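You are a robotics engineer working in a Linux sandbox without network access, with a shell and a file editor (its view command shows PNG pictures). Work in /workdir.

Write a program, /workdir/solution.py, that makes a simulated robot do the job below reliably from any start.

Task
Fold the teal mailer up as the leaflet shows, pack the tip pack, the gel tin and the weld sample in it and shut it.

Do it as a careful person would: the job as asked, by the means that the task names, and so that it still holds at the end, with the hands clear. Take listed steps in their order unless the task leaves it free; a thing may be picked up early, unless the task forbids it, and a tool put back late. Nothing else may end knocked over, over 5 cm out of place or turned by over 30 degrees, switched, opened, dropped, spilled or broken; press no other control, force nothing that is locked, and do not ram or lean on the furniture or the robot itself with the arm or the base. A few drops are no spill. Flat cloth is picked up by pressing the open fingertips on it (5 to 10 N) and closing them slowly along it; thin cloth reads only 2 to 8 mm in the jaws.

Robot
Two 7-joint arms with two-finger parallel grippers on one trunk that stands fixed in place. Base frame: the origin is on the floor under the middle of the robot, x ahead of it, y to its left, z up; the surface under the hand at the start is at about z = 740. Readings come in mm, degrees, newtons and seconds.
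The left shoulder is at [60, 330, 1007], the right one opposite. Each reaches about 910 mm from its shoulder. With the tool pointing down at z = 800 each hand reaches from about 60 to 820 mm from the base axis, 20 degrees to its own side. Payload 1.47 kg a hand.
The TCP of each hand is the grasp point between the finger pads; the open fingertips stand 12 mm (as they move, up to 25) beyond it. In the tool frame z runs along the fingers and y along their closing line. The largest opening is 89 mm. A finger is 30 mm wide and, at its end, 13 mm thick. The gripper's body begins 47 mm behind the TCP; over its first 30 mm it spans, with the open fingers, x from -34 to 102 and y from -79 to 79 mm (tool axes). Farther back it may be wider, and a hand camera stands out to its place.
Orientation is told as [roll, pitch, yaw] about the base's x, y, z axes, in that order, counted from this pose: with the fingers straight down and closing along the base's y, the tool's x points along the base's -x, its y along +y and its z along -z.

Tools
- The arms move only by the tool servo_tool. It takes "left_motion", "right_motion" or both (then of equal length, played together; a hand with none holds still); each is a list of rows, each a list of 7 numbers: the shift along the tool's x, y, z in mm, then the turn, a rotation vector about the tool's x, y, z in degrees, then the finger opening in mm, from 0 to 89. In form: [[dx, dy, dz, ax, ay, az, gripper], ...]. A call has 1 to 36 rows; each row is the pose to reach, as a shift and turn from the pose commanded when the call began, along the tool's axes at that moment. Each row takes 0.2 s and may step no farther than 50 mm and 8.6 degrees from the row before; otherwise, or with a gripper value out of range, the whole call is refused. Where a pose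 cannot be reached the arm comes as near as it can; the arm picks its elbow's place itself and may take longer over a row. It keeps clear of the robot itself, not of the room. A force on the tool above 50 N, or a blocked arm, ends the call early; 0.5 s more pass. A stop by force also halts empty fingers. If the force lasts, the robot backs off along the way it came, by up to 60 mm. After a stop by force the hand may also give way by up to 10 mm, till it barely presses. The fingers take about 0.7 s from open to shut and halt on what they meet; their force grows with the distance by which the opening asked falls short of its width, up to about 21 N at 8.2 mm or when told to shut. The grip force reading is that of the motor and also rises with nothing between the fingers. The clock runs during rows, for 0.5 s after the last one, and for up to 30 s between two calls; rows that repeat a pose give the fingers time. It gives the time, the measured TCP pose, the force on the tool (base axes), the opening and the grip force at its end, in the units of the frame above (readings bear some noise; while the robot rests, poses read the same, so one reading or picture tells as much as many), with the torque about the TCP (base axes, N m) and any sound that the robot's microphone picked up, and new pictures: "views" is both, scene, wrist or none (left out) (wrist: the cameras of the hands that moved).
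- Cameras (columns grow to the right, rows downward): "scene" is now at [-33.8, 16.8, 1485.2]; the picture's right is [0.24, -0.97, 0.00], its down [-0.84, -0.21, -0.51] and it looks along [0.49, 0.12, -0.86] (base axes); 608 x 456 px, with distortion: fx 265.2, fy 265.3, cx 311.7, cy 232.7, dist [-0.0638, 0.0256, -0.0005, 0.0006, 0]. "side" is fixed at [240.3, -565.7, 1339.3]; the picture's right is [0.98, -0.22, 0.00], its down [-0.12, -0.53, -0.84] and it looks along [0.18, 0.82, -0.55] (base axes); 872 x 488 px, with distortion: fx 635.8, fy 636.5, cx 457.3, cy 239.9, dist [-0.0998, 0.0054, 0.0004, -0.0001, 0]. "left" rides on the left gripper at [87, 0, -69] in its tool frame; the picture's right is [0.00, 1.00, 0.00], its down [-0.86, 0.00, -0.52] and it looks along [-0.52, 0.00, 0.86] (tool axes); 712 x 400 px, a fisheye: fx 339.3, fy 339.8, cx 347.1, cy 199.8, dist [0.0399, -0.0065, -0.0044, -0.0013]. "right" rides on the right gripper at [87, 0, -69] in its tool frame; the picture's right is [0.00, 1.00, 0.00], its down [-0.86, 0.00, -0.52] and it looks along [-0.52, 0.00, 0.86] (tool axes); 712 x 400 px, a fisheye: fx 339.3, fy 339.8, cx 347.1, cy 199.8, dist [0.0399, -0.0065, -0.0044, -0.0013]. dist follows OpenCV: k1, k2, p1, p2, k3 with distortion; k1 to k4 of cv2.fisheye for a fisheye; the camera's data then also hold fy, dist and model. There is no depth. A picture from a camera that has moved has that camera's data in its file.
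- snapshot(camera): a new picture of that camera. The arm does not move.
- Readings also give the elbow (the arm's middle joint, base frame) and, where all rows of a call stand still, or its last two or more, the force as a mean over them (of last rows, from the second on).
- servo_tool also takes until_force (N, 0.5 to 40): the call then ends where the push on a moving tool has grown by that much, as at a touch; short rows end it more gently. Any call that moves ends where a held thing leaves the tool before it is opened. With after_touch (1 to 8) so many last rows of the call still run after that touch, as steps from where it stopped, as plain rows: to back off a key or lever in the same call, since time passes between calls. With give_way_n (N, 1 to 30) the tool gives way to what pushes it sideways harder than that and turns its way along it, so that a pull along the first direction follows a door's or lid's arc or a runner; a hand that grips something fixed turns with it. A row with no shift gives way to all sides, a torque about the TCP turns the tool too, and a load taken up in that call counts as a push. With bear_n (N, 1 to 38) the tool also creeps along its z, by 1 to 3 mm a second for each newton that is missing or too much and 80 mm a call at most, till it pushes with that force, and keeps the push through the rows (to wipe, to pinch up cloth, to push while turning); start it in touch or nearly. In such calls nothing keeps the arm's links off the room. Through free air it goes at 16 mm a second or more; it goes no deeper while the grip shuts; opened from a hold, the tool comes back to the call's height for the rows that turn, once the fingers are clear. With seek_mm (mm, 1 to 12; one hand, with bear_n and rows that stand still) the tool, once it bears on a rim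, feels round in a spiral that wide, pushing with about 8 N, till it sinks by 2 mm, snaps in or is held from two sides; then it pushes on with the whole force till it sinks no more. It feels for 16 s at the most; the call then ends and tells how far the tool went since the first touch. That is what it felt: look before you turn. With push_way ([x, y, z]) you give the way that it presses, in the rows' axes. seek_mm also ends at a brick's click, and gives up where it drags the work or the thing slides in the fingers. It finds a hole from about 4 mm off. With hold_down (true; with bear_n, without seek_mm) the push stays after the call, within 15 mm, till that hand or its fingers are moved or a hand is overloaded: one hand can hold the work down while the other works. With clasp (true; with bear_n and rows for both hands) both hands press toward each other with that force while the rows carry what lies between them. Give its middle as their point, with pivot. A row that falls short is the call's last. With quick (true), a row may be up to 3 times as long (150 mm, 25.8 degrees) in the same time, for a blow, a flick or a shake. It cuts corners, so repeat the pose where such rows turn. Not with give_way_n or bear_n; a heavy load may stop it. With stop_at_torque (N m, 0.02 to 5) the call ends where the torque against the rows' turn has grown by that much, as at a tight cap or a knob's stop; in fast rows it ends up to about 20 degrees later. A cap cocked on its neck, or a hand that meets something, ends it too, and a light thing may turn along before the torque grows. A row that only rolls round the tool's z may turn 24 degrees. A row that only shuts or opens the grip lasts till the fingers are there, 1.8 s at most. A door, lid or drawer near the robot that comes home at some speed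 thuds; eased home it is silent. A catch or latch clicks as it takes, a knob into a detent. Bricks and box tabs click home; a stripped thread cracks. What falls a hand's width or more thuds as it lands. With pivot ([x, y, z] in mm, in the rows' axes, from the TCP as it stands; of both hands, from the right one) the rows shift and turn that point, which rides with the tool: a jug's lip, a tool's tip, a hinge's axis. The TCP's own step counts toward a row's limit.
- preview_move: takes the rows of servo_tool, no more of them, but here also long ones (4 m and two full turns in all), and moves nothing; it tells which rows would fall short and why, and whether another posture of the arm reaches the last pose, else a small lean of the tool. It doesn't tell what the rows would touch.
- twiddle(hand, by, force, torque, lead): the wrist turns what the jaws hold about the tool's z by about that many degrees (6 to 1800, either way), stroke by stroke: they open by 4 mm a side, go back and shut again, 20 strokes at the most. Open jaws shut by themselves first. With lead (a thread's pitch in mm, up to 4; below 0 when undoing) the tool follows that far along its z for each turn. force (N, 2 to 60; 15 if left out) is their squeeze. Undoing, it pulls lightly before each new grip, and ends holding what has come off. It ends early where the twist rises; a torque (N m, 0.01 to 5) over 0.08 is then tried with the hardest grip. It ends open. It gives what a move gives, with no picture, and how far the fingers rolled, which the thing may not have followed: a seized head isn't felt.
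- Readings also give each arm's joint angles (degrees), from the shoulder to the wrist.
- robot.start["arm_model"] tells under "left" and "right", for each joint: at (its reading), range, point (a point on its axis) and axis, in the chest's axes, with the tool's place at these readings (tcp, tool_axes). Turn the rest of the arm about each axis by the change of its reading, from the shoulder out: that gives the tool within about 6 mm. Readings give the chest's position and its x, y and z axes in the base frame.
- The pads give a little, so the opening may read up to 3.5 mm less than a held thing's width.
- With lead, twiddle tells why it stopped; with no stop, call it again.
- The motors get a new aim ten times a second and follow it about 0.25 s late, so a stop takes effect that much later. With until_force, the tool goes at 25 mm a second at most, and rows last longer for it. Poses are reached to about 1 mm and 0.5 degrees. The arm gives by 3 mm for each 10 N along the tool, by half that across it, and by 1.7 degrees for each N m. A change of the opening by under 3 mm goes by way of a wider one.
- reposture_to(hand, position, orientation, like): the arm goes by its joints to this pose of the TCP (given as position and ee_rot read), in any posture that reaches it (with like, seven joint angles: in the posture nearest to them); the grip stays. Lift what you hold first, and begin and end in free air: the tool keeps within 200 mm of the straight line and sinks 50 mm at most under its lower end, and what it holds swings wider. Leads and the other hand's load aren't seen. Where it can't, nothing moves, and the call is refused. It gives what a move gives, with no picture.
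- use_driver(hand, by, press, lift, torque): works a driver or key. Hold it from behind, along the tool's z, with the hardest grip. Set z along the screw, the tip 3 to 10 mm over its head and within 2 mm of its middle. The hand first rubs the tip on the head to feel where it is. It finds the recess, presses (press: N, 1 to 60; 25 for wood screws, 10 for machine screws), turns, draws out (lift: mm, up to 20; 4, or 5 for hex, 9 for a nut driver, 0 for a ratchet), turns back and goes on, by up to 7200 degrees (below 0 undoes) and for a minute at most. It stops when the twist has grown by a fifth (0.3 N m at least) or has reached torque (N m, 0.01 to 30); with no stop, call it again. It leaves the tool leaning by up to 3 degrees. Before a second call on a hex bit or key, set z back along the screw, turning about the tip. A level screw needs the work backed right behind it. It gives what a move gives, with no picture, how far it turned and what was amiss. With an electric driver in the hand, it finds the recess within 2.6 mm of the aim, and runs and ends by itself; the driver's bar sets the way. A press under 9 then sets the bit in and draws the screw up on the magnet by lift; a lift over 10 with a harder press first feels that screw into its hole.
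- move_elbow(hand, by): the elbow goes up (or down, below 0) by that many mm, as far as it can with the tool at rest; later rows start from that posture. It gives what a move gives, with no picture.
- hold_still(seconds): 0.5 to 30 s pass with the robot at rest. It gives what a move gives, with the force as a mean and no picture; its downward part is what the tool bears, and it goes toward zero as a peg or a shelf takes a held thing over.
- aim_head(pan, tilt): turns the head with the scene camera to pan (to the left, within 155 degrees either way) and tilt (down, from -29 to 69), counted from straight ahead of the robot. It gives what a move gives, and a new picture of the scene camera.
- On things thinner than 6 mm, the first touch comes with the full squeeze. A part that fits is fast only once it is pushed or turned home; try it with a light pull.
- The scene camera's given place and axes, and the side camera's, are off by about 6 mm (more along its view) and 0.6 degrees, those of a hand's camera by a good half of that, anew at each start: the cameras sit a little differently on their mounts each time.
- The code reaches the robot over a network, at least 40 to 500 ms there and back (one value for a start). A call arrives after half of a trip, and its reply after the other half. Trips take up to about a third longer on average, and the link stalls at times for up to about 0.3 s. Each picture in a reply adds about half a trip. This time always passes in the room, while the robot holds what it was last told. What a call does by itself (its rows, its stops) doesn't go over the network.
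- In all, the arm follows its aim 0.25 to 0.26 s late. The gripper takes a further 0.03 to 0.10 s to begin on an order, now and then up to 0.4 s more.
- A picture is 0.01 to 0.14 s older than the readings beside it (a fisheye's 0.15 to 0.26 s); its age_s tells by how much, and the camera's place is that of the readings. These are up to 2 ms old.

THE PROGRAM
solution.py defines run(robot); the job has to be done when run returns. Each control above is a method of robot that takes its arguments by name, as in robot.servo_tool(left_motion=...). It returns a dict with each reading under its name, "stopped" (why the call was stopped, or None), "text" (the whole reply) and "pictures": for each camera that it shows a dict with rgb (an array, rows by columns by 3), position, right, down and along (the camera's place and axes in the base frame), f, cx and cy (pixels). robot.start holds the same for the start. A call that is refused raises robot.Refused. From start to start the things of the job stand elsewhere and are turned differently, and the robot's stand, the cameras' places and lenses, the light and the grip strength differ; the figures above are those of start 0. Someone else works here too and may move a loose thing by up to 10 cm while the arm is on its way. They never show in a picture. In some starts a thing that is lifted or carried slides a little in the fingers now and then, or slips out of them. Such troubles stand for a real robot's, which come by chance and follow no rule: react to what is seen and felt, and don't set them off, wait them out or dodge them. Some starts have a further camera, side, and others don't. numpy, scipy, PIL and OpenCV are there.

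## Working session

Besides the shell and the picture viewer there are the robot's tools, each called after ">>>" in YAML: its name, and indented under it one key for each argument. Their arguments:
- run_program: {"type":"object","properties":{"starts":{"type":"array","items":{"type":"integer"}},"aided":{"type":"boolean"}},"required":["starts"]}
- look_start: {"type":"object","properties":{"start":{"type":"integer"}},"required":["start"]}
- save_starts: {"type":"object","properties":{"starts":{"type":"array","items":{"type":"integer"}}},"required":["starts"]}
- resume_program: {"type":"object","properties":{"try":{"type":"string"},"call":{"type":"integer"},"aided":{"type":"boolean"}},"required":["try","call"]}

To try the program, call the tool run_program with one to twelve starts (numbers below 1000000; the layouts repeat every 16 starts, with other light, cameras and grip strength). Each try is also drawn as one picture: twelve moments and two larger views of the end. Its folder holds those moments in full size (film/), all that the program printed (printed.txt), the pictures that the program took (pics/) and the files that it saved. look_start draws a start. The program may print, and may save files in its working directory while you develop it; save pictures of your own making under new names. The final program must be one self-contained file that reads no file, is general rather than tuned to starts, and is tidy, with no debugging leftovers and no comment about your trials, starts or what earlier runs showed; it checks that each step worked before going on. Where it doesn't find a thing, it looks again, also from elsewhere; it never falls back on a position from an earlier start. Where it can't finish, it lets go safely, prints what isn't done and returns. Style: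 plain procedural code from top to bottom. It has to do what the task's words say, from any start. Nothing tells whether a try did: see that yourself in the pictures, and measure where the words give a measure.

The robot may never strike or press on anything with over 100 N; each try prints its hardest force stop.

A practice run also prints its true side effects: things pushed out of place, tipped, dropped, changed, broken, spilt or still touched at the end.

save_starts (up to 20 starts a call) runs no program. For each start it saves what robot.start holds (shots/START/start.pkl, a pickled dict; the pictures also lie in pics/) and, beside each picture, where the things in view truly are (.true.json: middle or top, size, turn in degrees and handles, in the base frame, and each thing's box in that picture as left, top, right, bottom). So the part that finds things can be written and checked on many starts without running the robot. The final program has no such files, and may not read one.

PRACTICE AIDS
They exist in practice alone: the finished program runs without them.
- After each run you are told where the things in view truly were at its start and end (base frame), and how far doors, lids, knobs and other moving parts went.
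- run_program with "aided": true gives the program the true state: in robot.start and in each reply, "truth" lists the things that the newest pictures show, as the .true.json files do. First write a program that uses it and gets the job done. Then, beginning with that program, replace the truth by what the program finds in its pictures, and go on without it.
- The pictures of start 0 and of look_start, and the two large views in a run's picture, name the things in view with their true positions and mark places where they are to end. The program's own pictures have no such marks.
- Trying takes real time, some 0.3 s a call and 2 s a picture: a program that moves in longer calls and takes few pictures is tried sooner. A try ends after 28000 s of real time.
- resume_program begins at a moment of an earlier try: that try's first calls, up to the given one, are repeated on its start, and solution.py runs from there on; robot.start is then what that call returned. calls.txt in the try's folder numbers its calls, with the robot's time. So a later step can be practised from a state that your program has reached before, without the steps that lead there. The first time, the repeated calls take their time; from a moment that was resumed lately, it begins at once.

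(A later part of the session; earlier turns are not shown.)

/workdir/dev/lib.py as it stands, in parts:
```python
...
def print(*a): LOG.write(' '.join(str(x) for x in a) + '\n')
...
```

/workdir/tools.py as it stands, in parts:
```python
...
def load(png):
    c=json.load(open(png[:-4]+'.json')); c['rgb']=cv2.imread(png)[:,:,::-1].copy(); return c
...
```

```bash
cd /workdir && ls runs | tail -30; ls runs/052*; ls runs/052*/pics | head -30; cat lay.py off.py t1.py; for r in 025 027 031 041 043; do echo == $r; sed -e "s/'//g; s/right /R /g; s/left /L /g; s/ wall//g; s/front/fr/g; s/back/bk/g; s/\[\[/[/; s/\.0\([],]\)/\1/g; s/: /:/g; s/  */ /g" runs/${r}*/log.txt | cut -c1-200 | head -70; done
```

```text
023_start0
024_start0
025_start0
026_start0
027_start0
028_start0
029_start0
030_start0
031_start0
032_start0
033_start0
034_start0
035_start0
036_start0
037_start0
038_start0
039_start0
040_start0
041_start0
042_start0
043_start0
044_start0
045_start0
046_start0
047_start0
048_start0
049_start0
050_start0
051_start0
052_start0
calls.txt
cp_shut.pkl
cp_tuck.pkl
film
film.png
log.txt
pics
printed.txt
solution.py
442_right.json
442_right.png
443_side.json
443_side.png
448_right.json
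448_right.png
458_right.json
458_right.png
459_side.json
459_side.png
import json,glob,numpy as np,cv2,tools
def truth(s):
    T={}
    for f in glob.glob(f'shots/{s}/pics/*.true.json'):
        t=json.load(open(f)); L=t if isinstance(t,list) else t.get('things',t)
        for x in L: T[x['name']]=x
    return T
HALF=[(0,-109.5),(112,-107),(138,-92),(138,-55),(151,-52),(215,-45.5),(215,45.5),(151,52),(138,55),(138,92),(112,107),(90,109),(110,130),(123,160),(123,188),(83,202),(78,250),(60,260),(0,260)]
OUT=np.array(HALF+[(-u,v) for u,v in HALF[::-1]])
if __name__=='__main__':
  ims=[]
  for s in range(16):
    T=truth(s); c=tools.load(f'shots/{s}/pics/000_scene.png'); k=.36
    im=tools.ortho(c,(0,0),-90,(-750,400),(100,900),740,k)
    P=lambda x,y:(int((750-y)*k),int((900-x)*k))
    m=T['teal mailer']; a=np.radians(m['yaw']); Rm=np.array([[np.cos(a),-np.sin(a)],[np.sin(a),np.cos(a)]])
    cv2.polylines(im,[np.array([P(*(Rm@q+m['centre'][:2])) for q in OUT])],True,(0,255,255),1)
    for n in ('tip pack','gel tin','weld sample'):
        if n in T: cv2.circle(im,P(*T[n]['centre'][:2]),10,(0,0,255),1)
    cv2.putText(im,f"{s} {m['centre'][:2]} {m['yaw']}",(3,14),0,.45,(255,255,255),1); ims.append(im)
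  cv2.imwrite('tmp/a.png',np.vstack([np.hstack(ims[i:i+4]) for i in range(0,16,4)]))
import pickle,builtins,os,lay
os.chdir('/workdir/tmp'); exec(open('/workdir/dev/lib.py').read()); os.chdir('/workdir'); print=builtins.print
def layout(s):
    S['start']=pickle.load(open(f'shots/{s}/start.pkl','rb')); S['truth']=lay.truth(s); frame()
def setframe(x,y,yaw): S['O']=np.array([x,y,740.]); S['M']=turn(UP,yaw)
def spheres(h,q,g=50):
    p,R,P=fk(h,q); out=[]
    def seg(a,b,r,n=6): out.extend((*(a+(b-a)*t),r) for t in np.linspace(0,1,n))
    seg(P[0]-[0,0,250],P[0],65); seg(P[0],P[2],62); seg(P[2],P[3],62,2); seg(P[3],P[4],58,8); seg(P[4],P[6],50,3); seg(P[6]-R[:,2]*110,P[6],45,4)
    T=lambda *a:p+R@np.array(a,float)
    seg(T(0,-30,-75),T(0,30,-75),36,3); seg(T(0,-15,-115),T(0,15,-115),38,2); seg(T(-42,0,-85),T(-42,0,-105),20,2); seg(T(30,0,-110),T(87,0,-72),14,4); seg(T(87,0,-72),T(87,0,-72),20,1)
    for s in (-1,1): seg(T(0,s*(g/2+30),-40),T(0,s*(g/2+5),8),15,4)
    return np.array(out)
def clear(ql,qr,gl=0,gr=50):
    a,b=spheres('left',ql,gl),spheres('right',qr,gr); D=np.linalg.norm(a[:,None,:3]-b[None,:,:3],axis=2)-a[:,None,3]-b[None,:,3]
    i,j=np.unravel_index(D.argmin(),D.shape); return int(D.min()),int(i),int(j)
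from scipy.spatial import cKDTree
def fill(poly,d=3.):
    p=np.array(poly,np.float32); lo,hi=p.min(0),p.max(0)
    g=[(x,y) for x in np.arange(lo[0],hi[0],d) for y in np.arange(lo[1],hi[1],d) if cv2.pointPolygonTest(p,(float(x),float(y)),False)>=0]
    for a,b in zip(p,np.roll(p,-1,0)): g+=list(np.linspace(a,b,int(np.linalg.norm(a-b)/d)+2))
    return np.array(g)
FILL={n:fill(v[3]) for n,v in PANELS.items()}
def parts(g):
    t=tipoff(g); B={'body0':(-25,25,-53,53,-82,-47),'body1':(-36,36,-50,50,-160,-82),'wrist':(-42,42,-42,42,-250,-160),'box':(-57,-33,-22,22,-120,-82),'cam':(75,110,-14,14,-100,-68),'boom':(35,80,-6,6,-128,-90)}
    for s in (1,-1):
        f=lambda a,b:tuple(sorted((s*a,s*b)))
        B['kn%d'%s]=(-7,7,*f(50,85),-90,-58); B['kb%d'%s]=(-7,7,*f(62,78),-58,-45); B['link%d'%s]=(-14,14,*f(g/2,g/2+30),t-68,t-42); B['fin%d'%s]=(-15,15,*f(g/2,g/2+13),t-42,t-10); B['tip%d'%s]=(-15,15,*f(g/2,g/2+7),t-10,t)
    return B
def gap(pose,pts,skip=()):
    p,R,g=pose; q=(pts-p)@R; best=(999,'')
    for n,b in parts(g).items():
        if n.startswith(skip): continue
        b=np.array(b).reshape(3,2); d=np.maximum(b[:,0]-q,q-b[:,1]); m=d.max(1); v=np.where(m>0,np.linalg.norm(np.maximum(d,0),axis=1),m).min()
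        best=min(best,(round(float(v)),n))
    return best
def world(n,folds): return placed(n,FILL[n],folds)@S['M'].T+S['O']
def gaps(pose,folds,touch=(),names=None):
    return min((*gap(pose,world(n,folds),('tip','fin') if n in touch else ()),n) for n in names or PANELS)
def cloud(pose):
    p,R,g=pose; return np.vstack([np.stack(np.meshgrid(*[np.linspace(b[2*i],b[2*i+1],int((b[2*i+1]-b[2*i])/10)+2) for i in range(3)]),-1).reshape(-1,3) for b in parts(g).values()])@R.T+p
def hands(a,b): return gap(a,cloud(b))
exec(open('/workdir/dev/s1.py').read())
exec(open('off.py').read()); exec(open('dev/s2.py').read())
layout(0); setframe(364,246,-89)
F={'front wall':83,'back wall':88,'lid':0,'tuck flap':0}
for s in ('left','right'): F.update({s+' outer wall':90,s+' wall top':80,s+' inner wall':100,s+' front ear':90,s+' back ear':90,s+' lid wing':94})
sp=stop_pose(55); print(gaps(sp,F,('back wall',)), [ (np.round(S['M'].T@(sp[0]+sp[1]@[0,y,12]-S['O']))) for y in (-48,48)])
ql,e=ik('left',*sp[:2],10); print(ql,e)
for x in ROOF:
    p=roof(*x); F['lid']=92-x[0]; F['tuck flap']=x[1]; q,e=ik('right',*p[:2],25)
    print(x,round(p[2]),gaps(p,F,('lid','tuck flap')),hands(p,sp),clear(ql,q,89,p[2]),q.round())
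== 025
posture L [-72.4 33.7 82.6 122.3 -1.7 59.3 12.1] 0.0 [-72. 32. 81. 122. 1. 60. 10.]
hold L tip [45.3 81.3 6.4] F [-4.8 -6.9 22.3] q [-55 44 60 126 -11 41 9] sw37 
 (0, 17, [0.03, -0.05, 0.02]) ({}, [403, 233, 742], -86, 0])
table R tip [ 45. -114.5 1. ] F [0.9 0.3 2.3] q [ 44 36 23 106 -29 41 -9] sw13 
in R tip [ 44.6 -107.7 1. ] F [ 0.4 -2.7 1.7] q [ 44 37 23 105 -29 41 -10] sw13 
in R tip [ 44.4 -106.8 0.8] F [ 0.3 -6.6 3.2] q [ 43 37 23 104 -28 42 -11] sw13 
in R tip [ 44.3 -105.8 0.8] F [ 1.1 -7.2 4.5] q [ 43 37 23 104 -28 42 -11] sw13 
arc R tip [ 44.5 -51.2 119.2] F [ 3.3 -8.8 6.5] q [ 38 31 27 92 -21 58 -22] sw13 
({bk:44, fr:8, R outer:1}, [421, 234, 778], -86, 45])
free R tip [ 45.6 -53.1 129.4] F [-0.4 0. 0.2] q [ 39 27 27 97 -21 57 -19] sw12 
 (50.4, 0.2, [0.01, -0.01, 0.01]) ({bk:11, R outer:1}, [407, 233, 752], -86, 12])
== checkpoint first 40.8
arc R tip [ 45.1 2.7 105.1] F [ 0.3 -2. 1. ] q [ 37 39 26 84 -19 61 -27] sw16 
 (88.8, 0.2, [-0.03, 0.01, -0.04]) ({bk:52, fr:5, R outer:2}, [427, 235, 783], -86, 52])
grasp R tip [ 45.6 -14.9 82.5] F [-1. 2.9 -1.5] q [ 37 37 26 89 -19 58 -25] sw15 
 (3.2, 17.8, [0.09, -0.29, 0.08]) ({bk:48, fr:40, lid:1, R outer:1}, [424, 234, 781], -86, 49])
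let R tip [ 45.1 -17.2 82.9] F [0.4 0.3 1.3] q [ 37 37 26 89 -19 58 -25] sw15 
 (3.1, 17.9, [0.02, -0.19, 0.02]) ({fr:42, R outer:1, bk:44}, [423, 235, 782], -86, 47])
== checkpoint second 53.4
carried R tip [ 45.6 -51.4 40.7] F [-0.5 0.3 1.6] q [ 42 35 26 100 -20 49 -13] sw14 
 (3.1, 17.8, [-0.03, -0.11, -0.06]) ({fr:69, R outer:1, bk:21}, [357, 240, 760], -90, 20])
down R tip [ 45.2 -50.9 5.9] F [-0.2 -0.9 2.5] q [ 44 39 24 100 -22 46 -12] sw15 
 (3.1, 17.8, [-0.12, -0.18, -0.03]) ({fr:88, R outer:1, bk:21}, [361, 240, 742], -90, 1])
== checkpoint carry 62.1
hold L tip [-169.7 2.9 1.5] F [ 7.9 -5.2 30. ] q [-128 -6 112 156 31 29 47] sw-5 
 (87.4, 17.1, [0.27, 0.95, 0.32]) ({L inner:1, fr:89, L outer:-1, R outer:1, bk:21}, [360, 240, 743], -90, 0])
pushed R tip [46.5 7.8 28.6] F [ 3.6 -4.1 0. ] q [ 40 42 24 92 -20 51 -18] sw15 
 (60.8, 2.2, [0.01, 0.01, 0.12]) ({L inner:1, L top:2, L outer:3, fr:89, bk:20}, [387, 245, 755], -83, 6])
free R tip [ 44.9 -50.8 37.2] F [ 0.1 -0.1 0.4] q [ 43 36 26 100 -20 49 -13] sw14 
 (60.1, 0, [0, 0.04, 0.01]) ({fr:52, bk:19}, [387, 244, 741], -83, 0])
pushed R tip [45.1 12.7 24.3] F [ 0.8 -3.6 2. ] q [ 40 42 24 91 -20 51 -19] sw15 
 (61.3, 2.5, [0.02, 0.08, 0.1]) ({fr:90, bk:19}, [392, 245, 741], -82, 0])
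free R tip [ 44.7 -52.4 37.5] F [-0.3 -0.4 0.4] q [ 43 36 26 100 -20 49 -12] sw14 
 (60, 0.1, [0.01, 0.04, -0.01]) ({fr:52, bk:18}, [392, 245, 742], -82, 0])
pushed R tip [45.4 13.1 23.9] F [ 1.4 -2.9 1.8] q [ 40 42 24 91 -20 51 -19] sw15 
 (60.9, 1.6, [0.03, 0.06, 0.09]) ({fr:89, bk:18}, [392, 245, 741], -82, 0])
held 93.3 ({fr:89, bk:18}, [392, 245, 742], -82, 0])
free R tip [ 46. -52. 37.8] F [-0.2 -0.5 -0.2] q [ 43 36 26 100 -20 49 -13] sw14 
 (59.8, 0.1, [0.04, -0.01, -0.01]) ({fr:52, bk:18}, [392, 245, 742], -81, 0])
pushed R tip [45.1 16.3 17.2] F [ 0.3 -3.3 0.8] q [ 40 43 23 90 -21 50 -19] sw15 
 (60.8, 2, [0.02, 0.05, 0.06]) ({fr:89, bk:18}, [395, 245, 742], -81, 0])
free R tip [ 45.6 -52.9 37.9] F [-0.2 0.3 0.6] q [ 43 36 26 100 -20 49 -12] sw14 
 (59.8, 0, [0, -0.01, -0.02]) ({fr:52, bk:18}, [395, 245, 742], -81, 0])
rest 120.4 ({fr:52, bk:18}, [395, 245, 742], -81, 0])
rest 136.2 ({fr:52, bk:18}, [395, 245, 742], -81, 0])
== checkpoint fr 138.0
 !! L err 131.1 0.7 stopped in row 2 (L hand):the held thing L the tool; 
hold R tip [169.4 3. -4. ] F [ 3.1 -1.2 7.4] q [ 29 30 17 120 10 23 25] sw8 
 (63.2, 3.4, [0.01, 0.04, 0.05]) ({}, [393, 260, 741], -81, 0])
behind L tip [ 2.7 244.2 43.1] F [-0.3 -0.1 -0.2] q [-144 -39 142 99 29 52 86] sw-22 
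 (39.7, 0.1, [0.01, -0.01, 0.01]) ({lid:-2, bk:14, fr:51}, [393, 260, 742], -81, 0])
up L tip [ 2.8 39.1 181.6] F [-1. 1.1 0.4] q [-124 20 139 136 -15 60 124] sw14 
 (40.5, 0.8, [-0.03, -0.06, 0]) ({tuck flap:3, lid:10, bk:78, fr:51}, [385, 259, 742], -79, 0])
pushed L tip [ 1.7 -124.5 92.4] F [-0.3 1.9 1.5] q [-131 43 154 169 -23 53 143] sw20 
 (40.5, 0.5, [0.01, -0.1, 0.02]) ({tuck flap:3, R bk ear:-2, lid:17, fr:51}, [385, 259, 742], -79, 0])
free L tip [ 3.2 135.1 156.7] F [-0.6 0.3 -0.8] q [-123 -6 130 120 6 56 103] sw-5 
 (40, 0, [-0.01, 0.01, 0]) ({tuck flap:1, lid:3, R bk ear:-1, bk:62, fr:51}, [385, 259, 742], -79, 0])
pushed L tip [ 2.1 -137.9 64.2] F [ 0.3 -0.7 2. ] q [-129 41 151 174 -26 47 146] sw20 
 (40.6, 0.3, [-0.02, -0.05, -0.01]) ({tuck flap:1, R bk ear:-4, fr:51, lid:31}, [385, 259, 742], -79, 0])
free L tip [ 1.9 137.2 156.2] F [ 0.2 0.3 -0.3] q [-121 -7 127 120 7 56 102] sw-6 
 (40.1, 0, [0.01, 0.02, -0.02]) ({tuck flap:1, lid:10, R bk ear:-1, bk:57, fr:51}, [385, 259, 741], -79, 0])
pushed L tip [ 0.1 -136.4 64.8] F [0.9 1.3 2.2] q [-129 42 150 173 -27 48 146] sw21 
 (40.3, 0.7, [-0.02, -0.06, 0.01]) ({tuck flap:1, R bk ear:-3, fr:51, lid:31}, [385, 259, 742], -79, 0])
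held 192.4 ({tuck flap:1, R bk ear:-5, fr:51, lid:31}, [385, 259, 742], -79, 0])
free L tip [ 3.8 136.7 157.1] F [ 0.5 0.3 -0.1] q [-118 -8 124 119 7 57 102] sw-6 
 (39.9, 0.1, [-0.01, 0.04, 0.01]) ({tuck flap:1, lid:12, R bk ear:-1, bk:56, fr:51}, [385, 259, 741], -79, 0])
rest 228.3 ({R bk ear:-1, tuck flap:1, lid:12, bk:62, fr:51}, [385, 259, 741], -79, 0])
rest 259.2 ({R bk ear:-1, tuck flap:1, lid:12, bk:62, fr:51}, [385, 259, 741], -79, 0])
rest 290.0 ({R bk ear:-1, tuck flap:1, lid:12, bk:62, fr:51}, [385, 259, 741], -79, 0])
rest 320.8 ({R bk ear:-1, tuck flap:1, lid:12, bk:62, fr:51}, [385, 259, 741], -79, 0])
== 027
posture L [ 89.6 -33.2 -81.1 134.4 -0.5 63.6 9.4] 0.0 [ 89. -31. -81. 134. 2. 64. 7.]
hold L tip [45.7 36.1 7.9] F [ 0.7 -3.9 17.2] q [ 117 -38 -114 139 -7 43 3] sw33 
 (0, 17.6, [-0.12, 0.02, -0.02]) ({fr:88, bk:21, R outer:1}, [361, 240, 742], -90, 1])
pushed R tip [ 42.6 -28.8 23.5] F [ -0.2 -10.3 4. ] q [ 54 34 16 105 -42 42 8] sw9 
 (0, 15.6, [-0.03, 0.19, -0.01]) ({fr:137, bk:19, R fr ear:-4, R outer:1, L fr ear:-4}, [366, 241, 743], -91, 1])
held 90.8 ({fr:138, bk:19, R fr ear:-7, R outer:1, L fr ear:-7}, [367, 241, 742], -90, 1])
free R tip [ 44.5 -84.6 37.1] F [-0.2 0.4 0.2] q [ 58 30 18 109 -42 44 14] sw8 
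 (0, 15.3, [0.02, -0.03, -0.02]) ({bk:19, fr:82, R fr ear:-1, R outer:1, L outer:1}, [367, 241, 742], -90, 0])
hold R tip [185.1 1.6 4.3] F [ 9.4 -4.1 23.7] q [ 45 20 6 131 12 22 129] sw1 
 (53.6, 7.4, [-0.48, 0.34, 0.07]) ({bk:19, R fr ear:-1, fr:82, L outer:1}, [366, 242, 741], -90, 0])
== checkpoint fr 110.8
behind L tip [ 30.4 269.9 45. ] F [-0.2 0.3 0.2] q [ 154 -40 -139 101 -20 48 111] sw24 
 (0, 17.7, [0.03, 0.01, 0.04]) ({R fr ear:-1, bk:19}, [366, 242, 742], -90, 0])
up L tip [ 30.6 -42.4 121. ] F [-0.5 -0.4 0.5] q [ 136 16 -125 140 26 76 86] sw-14 
 (0, 17.1, [0.02, 0.04, 0]) ({tuck flap:-12, lid:6, R fr ear:-1, fr:82, bk:127}, [362, 243, 742], -89, 0])
held 125.0 ({tuck flap:-12, lid:6, R fr ear:-1, fr:82, bk:127}, [362, 243, 742], -89, 0])
eased L tip [ 30.8 19.8 152.8] F [-0.9 0.4 -1.2] q [ 132 2 -121 126 15 78 96] sw-1 
 (0, 16.9, [-0.03, 0.02, -0.03]) ({tuck flap:-12, lid:4, R fr ear:-1, bk:104, fr:82}, [362, 243, 742], -89, 0])
slid L tip [30.9 42.3 79.6] F [1.2 1.3 0.4] q [ 137 -17 -125 127 1 66 105] sw13 
 (0, 17, [-0.02, 0.03, -0.01]) ({lid:3, bk:104, tuck flap:-12, R fr ear:-1, fr:82}, [362, 243, 742], -89, 0])
over L tip [29.5 -2.3 54.5] F [1.2 3.1 2.3] q [ 135 -10 -123 138 7 59 100] sw8 
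 (0, 16.8, [-0.01, -0.02, -0.03]) ({lid:7, bk:137, fr:82, R bk ear:-2, R fr ear:-1, tuck flap:-12}, [361, 243, 742], -89, 0])
pushed L tip [29.1 20.9 29.9] F [-1.7 3.1 14.5] q [ 139 -20 -127 133 -2 57 107] sw15 
 (0, 16.9, [0.21, 0.19, -0.09]) ({bk:142, lid:2, R bk ear:-10, fr:82, R fr ear:-1, tuck flap:-12, L bk ear:-10}, [361, 243, 741], -89, 0])
held 143.0 ({bk:146, lid:2, R bk ear:-23, fr:82, R fr ear:-1, L bk ear:-23, tuck flap:-12}, [361, 243, 741], -89, 0])
free L tip [29.5 83.5 57.8] F [0. 0. 0.2] q [ 144 -27 -131 118 -6 66 110] sw20 
 (0, 17.4, [-0.02, -0.03, -0.01]) ({lid:1, bk:86, R fr ear:-1, R bk ear:-9, tuck flap:-12, L bk ear:-9}, [361, 243, 742], -89, 0])
 !! R err 53.2 0.7 stopped in row 3 (R hand):the held thing L the tool;
bk {tuck flap:-12, R fr ear:-1, R bk ear:-9, lid:1, fr:82, bk:86} [361, 243, 741], -89, 0]
== checkpoint bk 153.1
posture L [ 26.5 -36.7 -27.7 154.2 -7.2 58.7 98.4] 0.0 [ 24. -36. -26. 154. -5. 58. 97.]
hold L tip [-61.7 -6.4 4.8] F [ 0.3 -9.6 22.3] q [ 36 -8 -37 164 13 23 78] sw4 
 (0, 14.9, [0.25, 0.25, 0.13]) ({L fr ear:-1, L bk ear:-9, fr:82, bk:80}, [361, 243, 741], -89, 0])
by ear R tip [134.9 91.3 33.6] F [16.1 8.2 16.9] q [ 157 -62 -116 118 -63 22 -105] sw53 
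 (0, 15.4, [0.01, 0.05, 0.08]) ({R bk ear:-16, R lid wing:3, L fr ear:-1, fr:82, L bk ear:-9, bk:68}, [362, 244, 741], -89, 0])
ear R tip [69. 15.5 23.9] F [-0.1 -0.2 -0.5] q [ 175 -66 -105 117 -103 59 -59] sw61 
 (0, 17, [0, -0.01, -0.01]) ({L fr ear:-1, R bk ear:-10, R fr ear:-1, fr:82, L bk ear:-9, bk:65, R lid wing:1}, [362, 244, 741], -89, 0])
held 191.9 ({L fr ear:-1, R fr ear:-1, R bk ear:-10, fr:82, L bk ear:-9, bk:65, R lid wing:1}, [362, 244, 741], -89, 0])
free R tip [150.3 7.2 85.1] F [-0.6 0.5 -0.4] q [152 -59 -92 134 -98 54 -61] sw59 
 (0, 17.2, [-0.06, 0, 0.02]) ({L fr ear:-1, fr:82, L bk ear:-9, bk:65, R fr ear:-1, R lid wing:1}, [363, 244, 741], -89, 0])
by ear R tip [125.9 -83.9 25.1] F [ 0.3 0.2 -0.2] q [164 -67 -99 128 -81 56 -70] sw65 
 (0, 17.4, [0.01, -0.01, -0.01]) ({R fr ear:-1, L fr ear:-1, fr:82, L bk ear:-9, bk:65}, [363, 244, 741], -89, 0])
ear R tip [ 71.7 -18.3 24.4] F [0.4 0.7 1.3] q [ 174 -71 -102 110 -78 58 -80] sw67 
< truncated lines 238-245 >
...bk ear:-10, fr:75, bk:66, R lid wing:1, tuck flap:-12}, [364, 245, 741], -89, 0])
posture L [-36.1 -13.8 0. 140.9 21.7 69.3 134.2] 0.0 [-36. -14. -0. 141. 22. 69. 134.]
by ear L tip [-132.1 86.8 35.3] F [-5.4 3.8 10.2] q [-28 13 4 135 40 54 127] sw1 
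 (0, 15.6, [0.01, -0.07, 0.04]) ({R fr ear:85, L bk ear:-12, fr:75, R bk ear:-9, bk:59}, [365, 245, 742], -89, 0])
ear L tip [-66.8 18.3 30.1] F [0.4 0.4 0.4] q [-14 -13 18 168 87 19 106] sw-4 
 (0, 17.3, [0.01, 0.03, 0]) ({R fr ear:85, L bk ear:-10, L fr ear:-1, R bk ear:-9, fr:75, bk:65}, [365, 246, 741], -89, 0])
held 257.6 ({R fr ear:85, L bk ear:-10, L fr ear:-1, R bk ear:-9, fr:75, bk:65}, [365, 246, 741], -89, 0])
free L tip [-147.3 7.6 89.2] F [-0.5 0.4 0.4] q [-33 -27 8 167 52 40 118] sw-3 
 (0, 17, [0.02, 0.01, 0]) ({R fr ear:85, R bk ear:-9, fr:75, bk:65, L fr ear:-1}, [365, 246, 741], -89, 0])
by ear L tip [-124.3 -83.4 29.5] F [-0.1 0.3 0.5] q [-37 -26 19 173 34 43 134] sw-8 
 (0, 17.7, [0.02, -0.04, 0.01]) ({R fr ear:85, L fr ear:-1, R bk ear:-9, fr:75, bk:65}, [366, 246, 741], -89, 0])
ear L tip [-69. -15.5 29.6] F [-0.5 0.5 0.4] q [-30 -14 28 164 38 36 145] sw-6 
 (0, 16.8, [-0.01, -0.02, 0.01]) ({L fr ear:148, R fr ear:85, fr:76, R bk ear:-9, L bk ear:-10, bk:65}, [366, 246, 741], -89, 0])
held 275.8 ({L fr ear:148, R fr ear:85, fr:76, R bk ear:-9, L bk ear:-10, bk:65}, [366, 246, 741], -89, 0])
free L tip [-147.6 -38. 90.3] F [0. 0.5 0. ] q [-40 -27 16 161 26 54 138] sw-8 
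 (0, 17.1, [0.01, -0.02, -0.03]) ({R fr ear:85, R bk ear:-9, fr:74, L fr ear:87, bk:65}, [366, 247, 741], -89, 0])
ears {R fr ear:85, R bk ear:-9, fr:74, L fr ear:87, bk:65} [366, 247, 741], -89, 0]
== checkpoint ears_l 283.6
== 031
posture R 0.0 [ 9 24 61 91 -17 66 -111]
hold R tip [51.4 -8.8 2.4] F [ 8.9 -4. 24. ] q [ 20 44 41 107 -38 33 -100] sw27 
 g 0.0 17.0 oth [ 0.1 -0.3 0.3] ({R fr ear:87, bk:77, lid:1}, [358, 244, 741], -89, 0])
posture L 0.0 [ 25 -10 -58 116 24 89 56]
by ear L tip [-120.7 84.9 22.4] F [-0.4 -0.2 -0.1] q [ 22 24 -48 132 58 68 25] sw-17 
 g 0.0 17.2 oth [ 5.9 -2.5 23. ] ({}, [359, 244, 741], -89, 0])
ear L tip [-109.7 22.2 22.3] F [-1.6 1.2 -0.9] q [ 26 13 -52 146 53 60 24] sw-9 
 g 0.0 17.4 oth [ 5.9 -1.5 22.5] ({L bk ear:83, bk:89}, [359, 244, 741], -89, 0])
free L tip [-179.8 12.6 84.6] F [-0.4 -0.3 0.2] q [ 24 4 -63 140 35 68 31] sw-3 
 g 0.0 16.8 oth [ 6.2 -1.3 23.4] ({bk:86, L bk ear:42}, [359, 245, 741], -89, 0])
posture L 0.0 [-41 -38 -1 144 31 77 116]
by ear L tip [-136.2 58. 18.6] F [ 0.1 -0.2 -0.8] q [-26 0 7 156 69 31 84] sw0 
 g 0.0 17.7 oth [ 5.8 -2.7 22.2] ({}, [359, 245, 741], -89, 0])
ear L tip [-66.3 18.4 18.2] F [-0.5 -0.2 1.4] q [-18 -8 14 166 84 26 84] sw-1 
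 g 0.0 17.4 oth [ 4.2 -2.8 22.3] ({L bk ear:147, bk:81}, [359, 245, 741], -89, 0])
free L tip [-169. 10.5 77.1] F [ 0.2 0.7 -0.6] q [-36 -18 3 162 50 43 95] sw-1 
 g 0.0 16.9 oth [ 3.7 -1.8 20.3] ({bk:80, L bk ear:86}, [359, 245, 741], -89, 0])
by ear L tip [-121.8 -84.6 16.5] F [-0.2 -0.2 -0.1] q [-37 -12 5 168 38 47 101] sw-1 
 g 0.0 17.6 oth [ 4.3 -2.2 22.3] ({}, [359, 245, 741], -89, 0])
ear L tip [-65.8 -15. 16.1] F [-1.7 0.9 0.8] q [-23 -10 22 164 39 31 127] sw-3 
 g 0.0 17.0 oth [ 4.3 -1. 21. ] ({L fr ear:146}, [359, 245, 741], -89, 0])
free L tip [-167.3 -30.1 77.7] F [ 0.3 0.8 -0.6] q [-36 -21 10 160 23 50 120] sw-3 
 g 0.0 16.6 oth [ 3.3 -1.3 20.9] ({L fr ear:86}, [359, 246, 741], -89, 0])
ears {R fr ear:86, R bk ear:83, fr:77, bk:80, L fr ear:86} [359, 246, 741], -89, 0]
== checkpoint ears_l 304.2
table L tip [-227. -9. 0.5] F [-0.2 1.2 3.6] q [-56 -4 35 163 -12 18 172] sw-2 
in L tip [-219.6 -9.8 0.5] F [-2.9 0.5 2.5] q [-55 -4 36 164 -12 18 173] sw-2 
in L tip [-218.3 -10. 0.4] F [-5. 0.7 1.8] q [-55 -4 36 164 -11 18 173] sw-2 
lifted L tip [-171.2 -10.1 77.3] F [-0.5 -0.3 1.2] q [-45 -10 13 151 29 56 129] sw-2 
 g 39.7 0.1 oth [ 2.3 -1.5 19.3] ({}, [359, 246, 741], -89, 0])
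up L tip [-58.2 -9.1 103.5] F [ 0.2 -0.7 0.1] q [-35 -30 30 159 37 55 149] sw-16 
 g 39.7 0.0 oth [ 1.8 -0.4 20.8] ({}, [359, 246, 741], -89, 0])
over L tip [-31.3 -9.5 61.6] F [-0.2 -0.3 -0.7] q [-32 -23 36 162 42 44 150] sw-13 
 g 39.3 0.0 oth [ 1.8 -0.4 19.2] ({}, [359, 246, 741], -89, 0])
closed L tip [-51.5 -9.9 68.4] F [ 0.4 -0.1 -0.1] q [-34 -26 35 162 38 46 151] sw-15 
 g 0.0 16.2 oth [ 0.1 -0.5 19.7] ({}, [359, 246, 741], -89, 0])
open L tip [-75.1 -10. 67.5] F [-0.6 1.3 0.5] q [-37 -28 44 163 29 42 162] sw-20 
 g 50.0 0.2 oth [ 2.5 -0.4 20.4] ({}, [359, 246, 741], -89, 0])
down L tip [-87. -8.3 21.9] F [ 0.7 -0.8 0.5] q [-42 -17 48 165 26 29 162] sw-12 
 g 17.5 0.0 oth [ 3.1 -1.2 21.5] ({}, [359, 246, 741], -89, 0])
shut L tip [-90.5 -8.1 21.8] F [ 2.4 0.9 -0.3] q [-43 -17 48 165 26 29 162] sw-12 
 g 3.3 18.3 oth [ 2. -0.8 19.7] ({L fr ear:89}, [359, 246, 741], -89, 0])
L joints allow a turn about the tools z of:[360, -20]
side {R fr ear:86, R bk ear:83, fr:77, bk:80, L fr ear:86, L bk ear:86, lid:1} [359, 246, 741], -89, 0]
== checkpoint side_l 347.1
posture R 0.1 [ -43 17 102 109 -17 75 -118]
posture L 0.0 [ 5 -38 -7 141 8 78 159]
hold L tip [-52.6 -9.9 3.1] F [ 2.9 -6.5 25.9] q [ 15 -6 -14 164 26 24 138] sw1 
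 g 0.1 15.1 oth [-0.2 0.4 0.4] ({L fr ear:86}, [359, 245, 741], -89, 0])
table R tip [228.7 -6. 7.9] F [-0.9 -0.7 1.9] q [ 2 36 53 120 -43 50 -99] sw27 
in R tip [221.3 -5.9 8.1] F [ 0.4 -0.1 1.5] q [ 4 37 52 119 -43 51 -98] sw28 
in R tip [219.9 -6.1 7.8] F [1.3 0.3 1.2] q [ 4 37 52 119 -43 51 -98] sw28 
in R tip [217.4 -6.8 7.9] F [ 1.5 -0.9 1.9] q [ 4 37 52 118 -43 52 -98] sw28 
in R tip [214.7 -6.1 7.8] F [ 0.8 -0.8 2.1] q [ 5 37 52 118 -43 52 -98] sw28 
in R tip [213. -6.3 8.2] F [1.1 0.6 0.3] q [ 5 38 52 117 -43 52 -98] sw28 
in R tip [211. -6.6 8. ] F [1.1 0.8 3.1] q [ 6 38 52 117 -43 52 -98] sw28 
in R tip [209.1 -6.4 8. ] F [-0.5 -0.4 1.3] q [ 6 38 52 116 -43 52 -98] sw28 
in R tip [207.8 -5.8 7.7] F [ 0.4 -0.5 3.3] q [ 6 38 52 116 -43 52 -98] sw29 
in R tip [205.2 -5.1 8. ] F [ 1.1 -0.9 1.3] q [ 6 38 52 116 -43 53 -97] sw29 
in R tip [203.1 -5.1 8.1] F [-0.2 -1.2 0.7] q [ 7 39 52 115 -43 53 -97] sw29 
lifted R tip [160.5 -5.8 77.1] F [-0.3 0.5 0.3] q [ -25 33 71 135 -38 20 -108] sw31 
 g 40.2 0.1 oth [ 1.7 -4.6 23.8] ({}, [360, 245, 741], -89, 0])
up R tip [ 58.9 -10.5 104. ] F [-0.6 -1. -0.1] q [ 5 38 60 109 -37 43 -99] sw32 
 g 40.2 0.0 oth [ 2.6 -4.4 23.5] ({}, [360, 245, 741], -89, 0])
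over R tip [32.4 -9.6 60.7] F [ 0.6 -0.9 -0.2] q [ 14 44 53 104 -41 40 -96] sw34 
 g 40.2 0.0 oth [ 1.3 -3.9 24.1] ({}, [360, 245, 741], -89, 0])
closed R tip [50.6 -9.7 68. ] F [-0.2 0.2 -0.4] q [ 12 42 55 106 -40 43 -97] sw33 
 g 0.1 16.9 oth [ 1.8 -4.4 24.3] ({}, [360, 245, 741], -89, 0])
open R tip [ 75.7 -10.3 68.1] F [-0.6 -1.5 -0.8] q [ 18 42 52 98 -38 59 -98] sw32 
 g 49.6 0.1 oth [ 1. -3.8 23.6] ({}, [360, 245, 741], -89, 0])
== 041
posture R 0.0 [105 -8 -52 118 10 50 136]
hold r [131 -6 8] F [ 6.4 -3.9 23.6] g 52.7 oth [0 0 1] [358, 245, 742], -89, 0] 
held {R top:1, R fr ear:86, R bk ear:83, L fr ear:86} [359, 245, 742], -89, 0]
fr l [-60 -66 41] F [-1.2 -2. 0.3] g 0.0 oth [ 5 -2 22] {fr:93} [361, 245, 742], -89, 0] [ -8 -29 4 174 28 39 135] 
free l [-60 -86 42] F [0.2 0.4 0.3] g 0.0 oth [ 5 -2 24] {fr:82} [361, 245, 742], -90, 0] [ -8 -36 3 178 26 42 137] 
behind {R top:1, R fr ear:86, R bk ear:83, tuck flap:-6, lid:1, fr:82, bk:80} [361, 245, 742], -90, 0]
bk l [-41 50 201] F [-0.4 1.2 -0.7] g 0.0 oth [ 4 -4 22] {tuck flap:-6, lid:7, bk:93} 
free l [-40 118 201] F [-0.4 0.4 -0.1] g 0.0 oth [ 4 -2 23] {lid:2, bk:86} [361, 246, 742], -90, 0] 
posture L 0.0 [-30 -31 2 135 6 79 151]
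restored {R top:1, R fr ear:86, R bk ear:83, fr:82, bk:86} [361, 246, 742], -90, 0]
== checkpoint restore 357.6
table L tip [-224.4 -10.5 0.7] F [-0.3 -0.2 2. ] q [-27 -1 2 158 13 27 144] sw0 
in L tip [-216.2 -10.3 0.8] F [-2.5 -0.3 2.5] q [-26 -2 3 159 13 26 145] sw0 
in L tip [-215.3 -10.1 0.6] F [-7.5 -0.5 0.4] q [-26 -2 3 159 13 26 146] sw0 
lifted l [-186 -10 39] F [-5. 0.8 1.9] g 41.0 oth [ 4 -2 22] {L inner:15, L top:15, L outer:2} [362, 246, 742], -90, 0] 
lifted l [-161 -10 64] F [-2.2 -0.3 2.4] g 40.4 oth [ 4 -2 22] {L inner:40, L top:26, L outer:0} 
released l [-202 -10 15] F [-0.2 0.4 0.3] g 39.9 oth [ 3 -2 22] {L inner:18, L top:9} 
scooped l [-146 -11 47] F [-1.2 -0.1 -0.4] g 40.3 oth [ 5 -3 22] {L inner:36, L top:22, L outer:10} [362, 246, 743], -90, 1] 
grasped l [-164 -10 40] F [ 1.7 -1. 0.8] g 2.6 oth [ 4 -3 22] 
half l [-139 -11 79] F [-2.1 0.8 -0.2] g 2.6 oth [ 3 -3 23] {L inner:17, R outer:2, L top:12, L outer:46} [362, 246, 745], -90, 2] 
up l [-92 -10 93] F [-3.2 -1. 0.3] g 3.3 oth [ 3 -3 23] {L inner:-12, L top:6, L outer:90, L fr ear:91, L bk ear:91} [362, 246, 744], -90, 2] 
opened l [-134 -10 81] F [-0.3 -0.8 0.1] g 15.7 oth [ 2 -2 22] {L inner:3, R outer:0, L top:12, L outer:55, L fr ear:86, L bk ear:86} [362, 246, 742], -90, 0] 
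off l [-190 -11 131] F [-0.1 0.4 0.3] g 15.7 oth [ 3 -3 21] 
== checkpoint side_l 404.0
upR l [-123 -10 72] F [ 0.1 0.3 -0.8] g 50.2 oth [ 2 -2 21] {L outer:89, L fr ear:89, L bk ear:89} 
break l [-110 -11 69] F [-0.6 -0.7 1.8] g 55.0 oth [ 2 -2 21] {L top:23, L inner:15, L outer:90} 
break l [-101 -11 61] F [-1.2 -1. 2.7] g 56.0 oth [ 2 -3 20] {L top:42, L inner:21} [362, 246, 741], -90, 0] 
break l [-94 -10 55] F [-0.6 0.6 3.2] g 56.4 oth [ 2 -2 21] {L top:60} 
over l [-81 -11 54] F [-1.8 0.4 1.9] g 56.4 oth [ 1 -2 21] {L top:68, L inner:18} 
down l [-83 -10 35] F [-0.4 -0.5 3. ] g 24.4 oth [ 2 0 20] {L top:84, L inner:64} [-20 -16 23 164 12 31 172] 
shut l [-88 -11 39] F [ 1.5 1.8 -0.5] g 13.5 oth [ 2 -2 21] {L top:76, L inner:96, L outer:89} [362, 247, 743], -89, 1] [-21 -16 22 164 12 32 171] 

tug l [-89 -11 36] F [-0.3 0.1 2.1] g 13.1 oth [ 2 -2 21] [362, 247, 742], -89, 0] [-21 -16 22 164 12 31 171] 

tug l [-89 -10 35] F [-0.1 -1.1 5.6] g 13.1 oth [ 1 -1 21] {L top:74} [362, 247, 741], -89, 0] [-21 -16 22 164 12 31 171] 

tug l [-89 -10 35] F [ 0.3 -5.5 16.4] g 13.1 oth [ 1 -2 21] {L inner:97} [-21 -16 23 164 12 31 171] 

tug l [-89 -10 34] F [-0.4 -6.2 17.6] g 13.6 oth [ 1 -1 20] [-21 -15 23 164 12 30 171] 

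tug l [-90 -8 29] F [-4.3 -2.7 10.8] g 9.6 oth [ 2 -1 22] {L top:70, L inner:110, L outer:90} [-22 -14 23 164 11 29 171] 

tug l [-91 -8 27] F [-2.5 -3.6 13.6] g 9.6 oth [ 2 -1 22] {L top:73, L inner:107} [-22 -13 23 164 11 28 171] 

side {R top:1, R fr ear:86, R bk ear:83, L top:74, L inner:105, L outer:90, L fr ear:89} [362, 247, 742], -89, 0]
== checkpoint over_l 431.3
== 043
upR l [-124 -10 72] F [-0.9 0.9 -0.6] g 49.0 oth [ 2 -1 19] {L top:14, L outer:88, L fr ear:89, L bk ear:89} [361, 246, 742], -89, 0] 
break l [-110 -12 69] F [-1.7 0.4 0.8] g 54.9 oth [ 2 -2 19] {L top:24, L inner:13, L outer:90, L fr ear:90} 
break l [-100 -11 62] F [-2.5 -0.4 2.9] g 55.8 oth [ 1 -2 18] {L top:42, L inner:19} [361, 246, 741], -89, 0] 
break l [-94 -10 55] F [-2. -0.4 3.9] g 56.0 oth [ 1 -2 19] {L top:62} 
over l [-81 -11 54] F [-1.1 -0.7 1.9] g 56.0 oth [ 1 -1 18] {L top:69, L inner:16} 
down l [-83 -11 29] F [0.9 1.3 1.6] g 31.5 oth [ 1 -2 18] {L top:88, L inner:63, L outer:88} [361, 246, 742], -89, 0] [-40 -18 49 164 15 30 175] 
pinch l [-92 -10 30] F [ 8.2 -0.7 4.8] g 12.6 oth [ 1 -1 18] {L top:71, L inner:109, L outer:90} [-46 -21 55 164 20 31 170] 
shut l [-90 -10 31] F [-2.8 0.2 0.4] g 9.6 oth [ 1 -2 19] {L top:66, L inner:114} 
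tug l [-90 -10 30] F [-3.3 -0.9 7.5] g 9.6 oth [-1 -2 18] [361, 246, 741], -89, 0] 
tug l [-90 -10 28] F [-2.5 -2.6 14.8] g 9.6 oth [ 1 -1 18] {L top:74, L inner:107} 
tug l [-90 -9 24] F [-1.5 -1.2 14.4] g 9.6 oth [ 0 -1 18] {L top:75, L inner:105} 
off l [-89 -11 76] F [-0.2 0.2 -0.5] g 0.0 oth [ 1 -1 19] {L inner:104} [361, 246, 742], -89, 0] 
top l [-89 -10 61] F [-0.3 -2.1 8.5] g 0.0 oth [ 0 -2 18] {L top:81, L inner:98} [361, 246, 741], -89, 0] heard:click
side {R top:1, R fr ear:86, R bk ear:83, L top:81, L inner:98, L outer:90, L fr ear:89} [361, 246, 742], -89, 0]
== checkpoint over_l 440.2
hold l [-90 -31 34] F [-2.2 -1.7 3.7] g 9.6 oth [ 0 -1 18] {L inner:100} 
 !! R err 228.6 1.0 stopped in row 3 (R hand):the held thing L the tool;
posture R 0.0 [ -48 24 109 113 -21 71 -114]
held {L fr ear:89, L top:81, L inner:100, L outer:90, L bk ear:89, fr:83, bk:85, lid:2} [363, 245, 742], -89, 0]
table R tip [224.3 -10.1 0.9] F [1.3 1.8 3.5] q [ -6 33 55 130 -44 33 -101] sw26 
in R tip [217.3 -10.1 1. ] F [ 3. -1.3 6.6] q [ -5 34 54 128 -44 34 -100] sw26 
in R tip [216. -9.8 0.7] F [4.5 0.1 6.9] q [ -5 34 54 128 -44 35 -100] sw27 
lifted r [187 -10 36] F [ 5.8 -0.4 1.5] g 41.7 oth [-5 -1 1] {R inner:12, R top:12, R outer:3} [362, 247, 741], -89, 0] 
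lifted r [159 -9 63] F [3.7 0.1 3.4] g 40.8 oth [-4 -1 0] {R inner:34, R top:32, R outer:0} [362, 247, 742], -89, 0] 
released r [204 -10 16] F [-0.8 0.2 -0.3] g 40.0 oth [ 1 -1 0] {R inner:14, R top:12} [363, 245, 741], -89, 0] 
scooped r [147 -9 46] F [ 1.6 -0.2 0.5] g 40.2 oth [-1 1 1] {R inner:30, R top:28, R outer:11} [363, 246, 742], -89, 0] 
grasped r [164 -10 41] F [-1. -0.3 -0.1] g 3.2 oth [ 1 -1 0] [363, 245, 742], -89, 1] 
half r [140 -10 79] F [ 0.8 -0.4 -1.3] g 2.7 oth [-1 0 1] {R inner:14, R top:16, R outer:46} [363, 245, 744], -89, 1] 
up r [ 93 -10 93] F [ 1.3 -1.1 -1. ] g 3.9 oth [-2 1 0] {R inner:-7, R top:6, R outer:88, R fr ear:89, R bk ear:89} [363, 246, 743], -89, 1] 
opened r [135 -10 82] F [-0.2 0.5 -0.1] g 16.0 oth [-1 1 -1] {R inner:4, L top:80, L inner:101, R top:15, R outer:53, R fr ear:87} [362, 245, 742], -89, 0] 
off r [192 -9 131] F [0.2 0.3 1. ] g 16.0 oth [0 0 0] 
== checkpoint side_r 507.6
upR r [125 -11 71] F [-0.2 0.4 -0.1] g 49.7 oth [ 0 -1 0] {R top:16, R outer:86, R fr ear:89} [363, 246, 741], -89, 0] 
break r [112 -9 68] F [ 2. -0.7 0.6] g 54.4 oth [-2 1 0] {R top:27, R inner:11, R outer:90, R fr ear:90} [363, 246, 742], -89, 0] 
break r [100 -10 62] F [ 1.7 -0.1 2.4] g 55.3 oth [-2 -2 2] {R top:42, R inner:18} [363, 246, 741], -89, 0] 
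break r [94 -9 55] F [ 2.3 -0.3 3.5] g 55.7 oth [-2 0 2] {R top:63} 
over r [81 -8 53] F [ 2. -0. 1.2] g 55.7 oth [-2 0 2] {R top:70, R inner:15} 
down r [85 -9 30] F [-1.8 0. 1.9] g 30.8 oth [2 0 1] {R top:88, R inner:64} [363, 245, 742], -89, 0] 
pinch r [ 93 -10 30] F [-4.9 1. 0.3] g 12.5 oth [5 1 1] {R top:70, R inner:110} [362, 243, 742], -89, 0] 
shut r [ 91 -10 30] F [-3.1 0.7 0.2] g 9.1 oth [ 3 -1 0] {R top:65, R inner:115} [362, 244, 742], -89, 0] 
tug r [ 90 -10 29] F [ 0.8 -0.3 5.6] g 9.1 oth [0 0 0] [362, 245, 741], -89, 0] 
tug r [ 90 -10 28] F [ 3.4 -2.4 11.4] g 9.1 oth [-1 1 -1] {R top:69, R inner:111} 
tug r [90 -9 26] F [ 3.1 -1.1 13.4] g 9.6 oth [ 0 0 -1] {R top:74, R inner:106} [362, 245, 742], -89, 0] 
off r [89 -9 76] F [ 0.5 0.6 -0.7] g 0.0 oth [0 0 0] {R inner:105} 
top r [88 -9 61] F [ 0.2 -1.5 9.5] g 0.0 oth [-2 -1 -1] {R top:83, R inner:97} [363, 246, 742], -89, 0] heard:click
side {L fr ear:89, L top:79, L inner:102, L outer:90, L bk ear:89, R top:83, fr:83, R inner:97, R outer:90} [363, 245, 742], -89, 0]
== checkpoint over_r 539.5
```

```bash
cd /workdir && python3 lay.py && python3 -c "
import pickle
st=pickle.load(open('shots/0/start.pkl','rb')); print(st.keys()); print(st['text'][:1500]); print({k:(v if k!='rgb' else v.shape) for k,v in st['pictures']['left'].items()})
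"; cat runs/052*/printed.txt | head -20; tail -5 runs/052*/calls.txt
```

```text
dict_keys(['stopped', 'text', 'clock', 'left_position', 'left_ee_rot', 'left_contact_force', 'left_ft_torque', 'left_grip_width', 'left_grip_force', 'left_joint angles', 'left_elbow', 'right_position', 'right_ee_rot', 'right_contact_force', 'right_ft_torque', 'right_grip_width', 'right_grip_force', 'right_joint angles', 'right_elbow', 'chest position', 'chest axes', 'head pan, tilt', 'pictures', 'arm_model'])
clock: 0.0
left_position: [441.8, 274.1, 1033.4]
left_ee_rot: [0.0, 0.0, 0.0]
left_contact_force: [0.1, 0.2, 0.3]
left_ft_torque: [-0.01, -0.02, -0.02]
left_grip_width: 88.6
left_grip_force: 0.1
left_joint angles: [55.5, -24.4, -39.5, 123.8, -15.7, 76.0, -157.5]
left_elbow: [39.5, 417.8, 1292.9]
right_position: [460.4, -49.5, 973.5]
right_ee_rot: [0.0, 0.0, 0.0]
right_contact_force: [-0.5, -0.8, 0.0]
right_ft_torque: [-0.02, 0.03, 0.0]
right_grip_width: 88.8
right_grip_force: 0.0
right_joint angles: [27.6, 3.5, 7.6, 111.8, -0.5, 64.7, -144.6]
right_elbow: [120.1, -292.2, 1297.3]
chest position: [-0.1, 0.0, 1006.9]
chest axes: [[1.0, 0.0, 0.0], [0.0, 1.0, 0.0], [0.0, 0.0, 1.0]]
head pan, tilt: [13.8, 59.4]
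{'position': array([ 354.5,  274.2, 1102.5]), 'right': array([ 2.e-04,  1.e+00, -7.e-04]), 'down': array([8.562e-01, 2.000e-04, 5.166e-01]), 'along': array([ 5.166e-01, -7.000e-04, -8.562e-01]), 'f': 339.3, 'cx': 347.1, 'cy': 199.8, 'fy': 339.8, 'dist': array([ 0.0399, -0.0065, -0.0044, -0.0013]), 'model': 'fisheye', 'age_s': 0.211, 'rgb': (400, 712, 3)}
394 781.7 s hold_still
395 792.5 s hold_still
396 792.8 s snapshot
397 793.3 s snapshot
398 794.8 s hold_still
```

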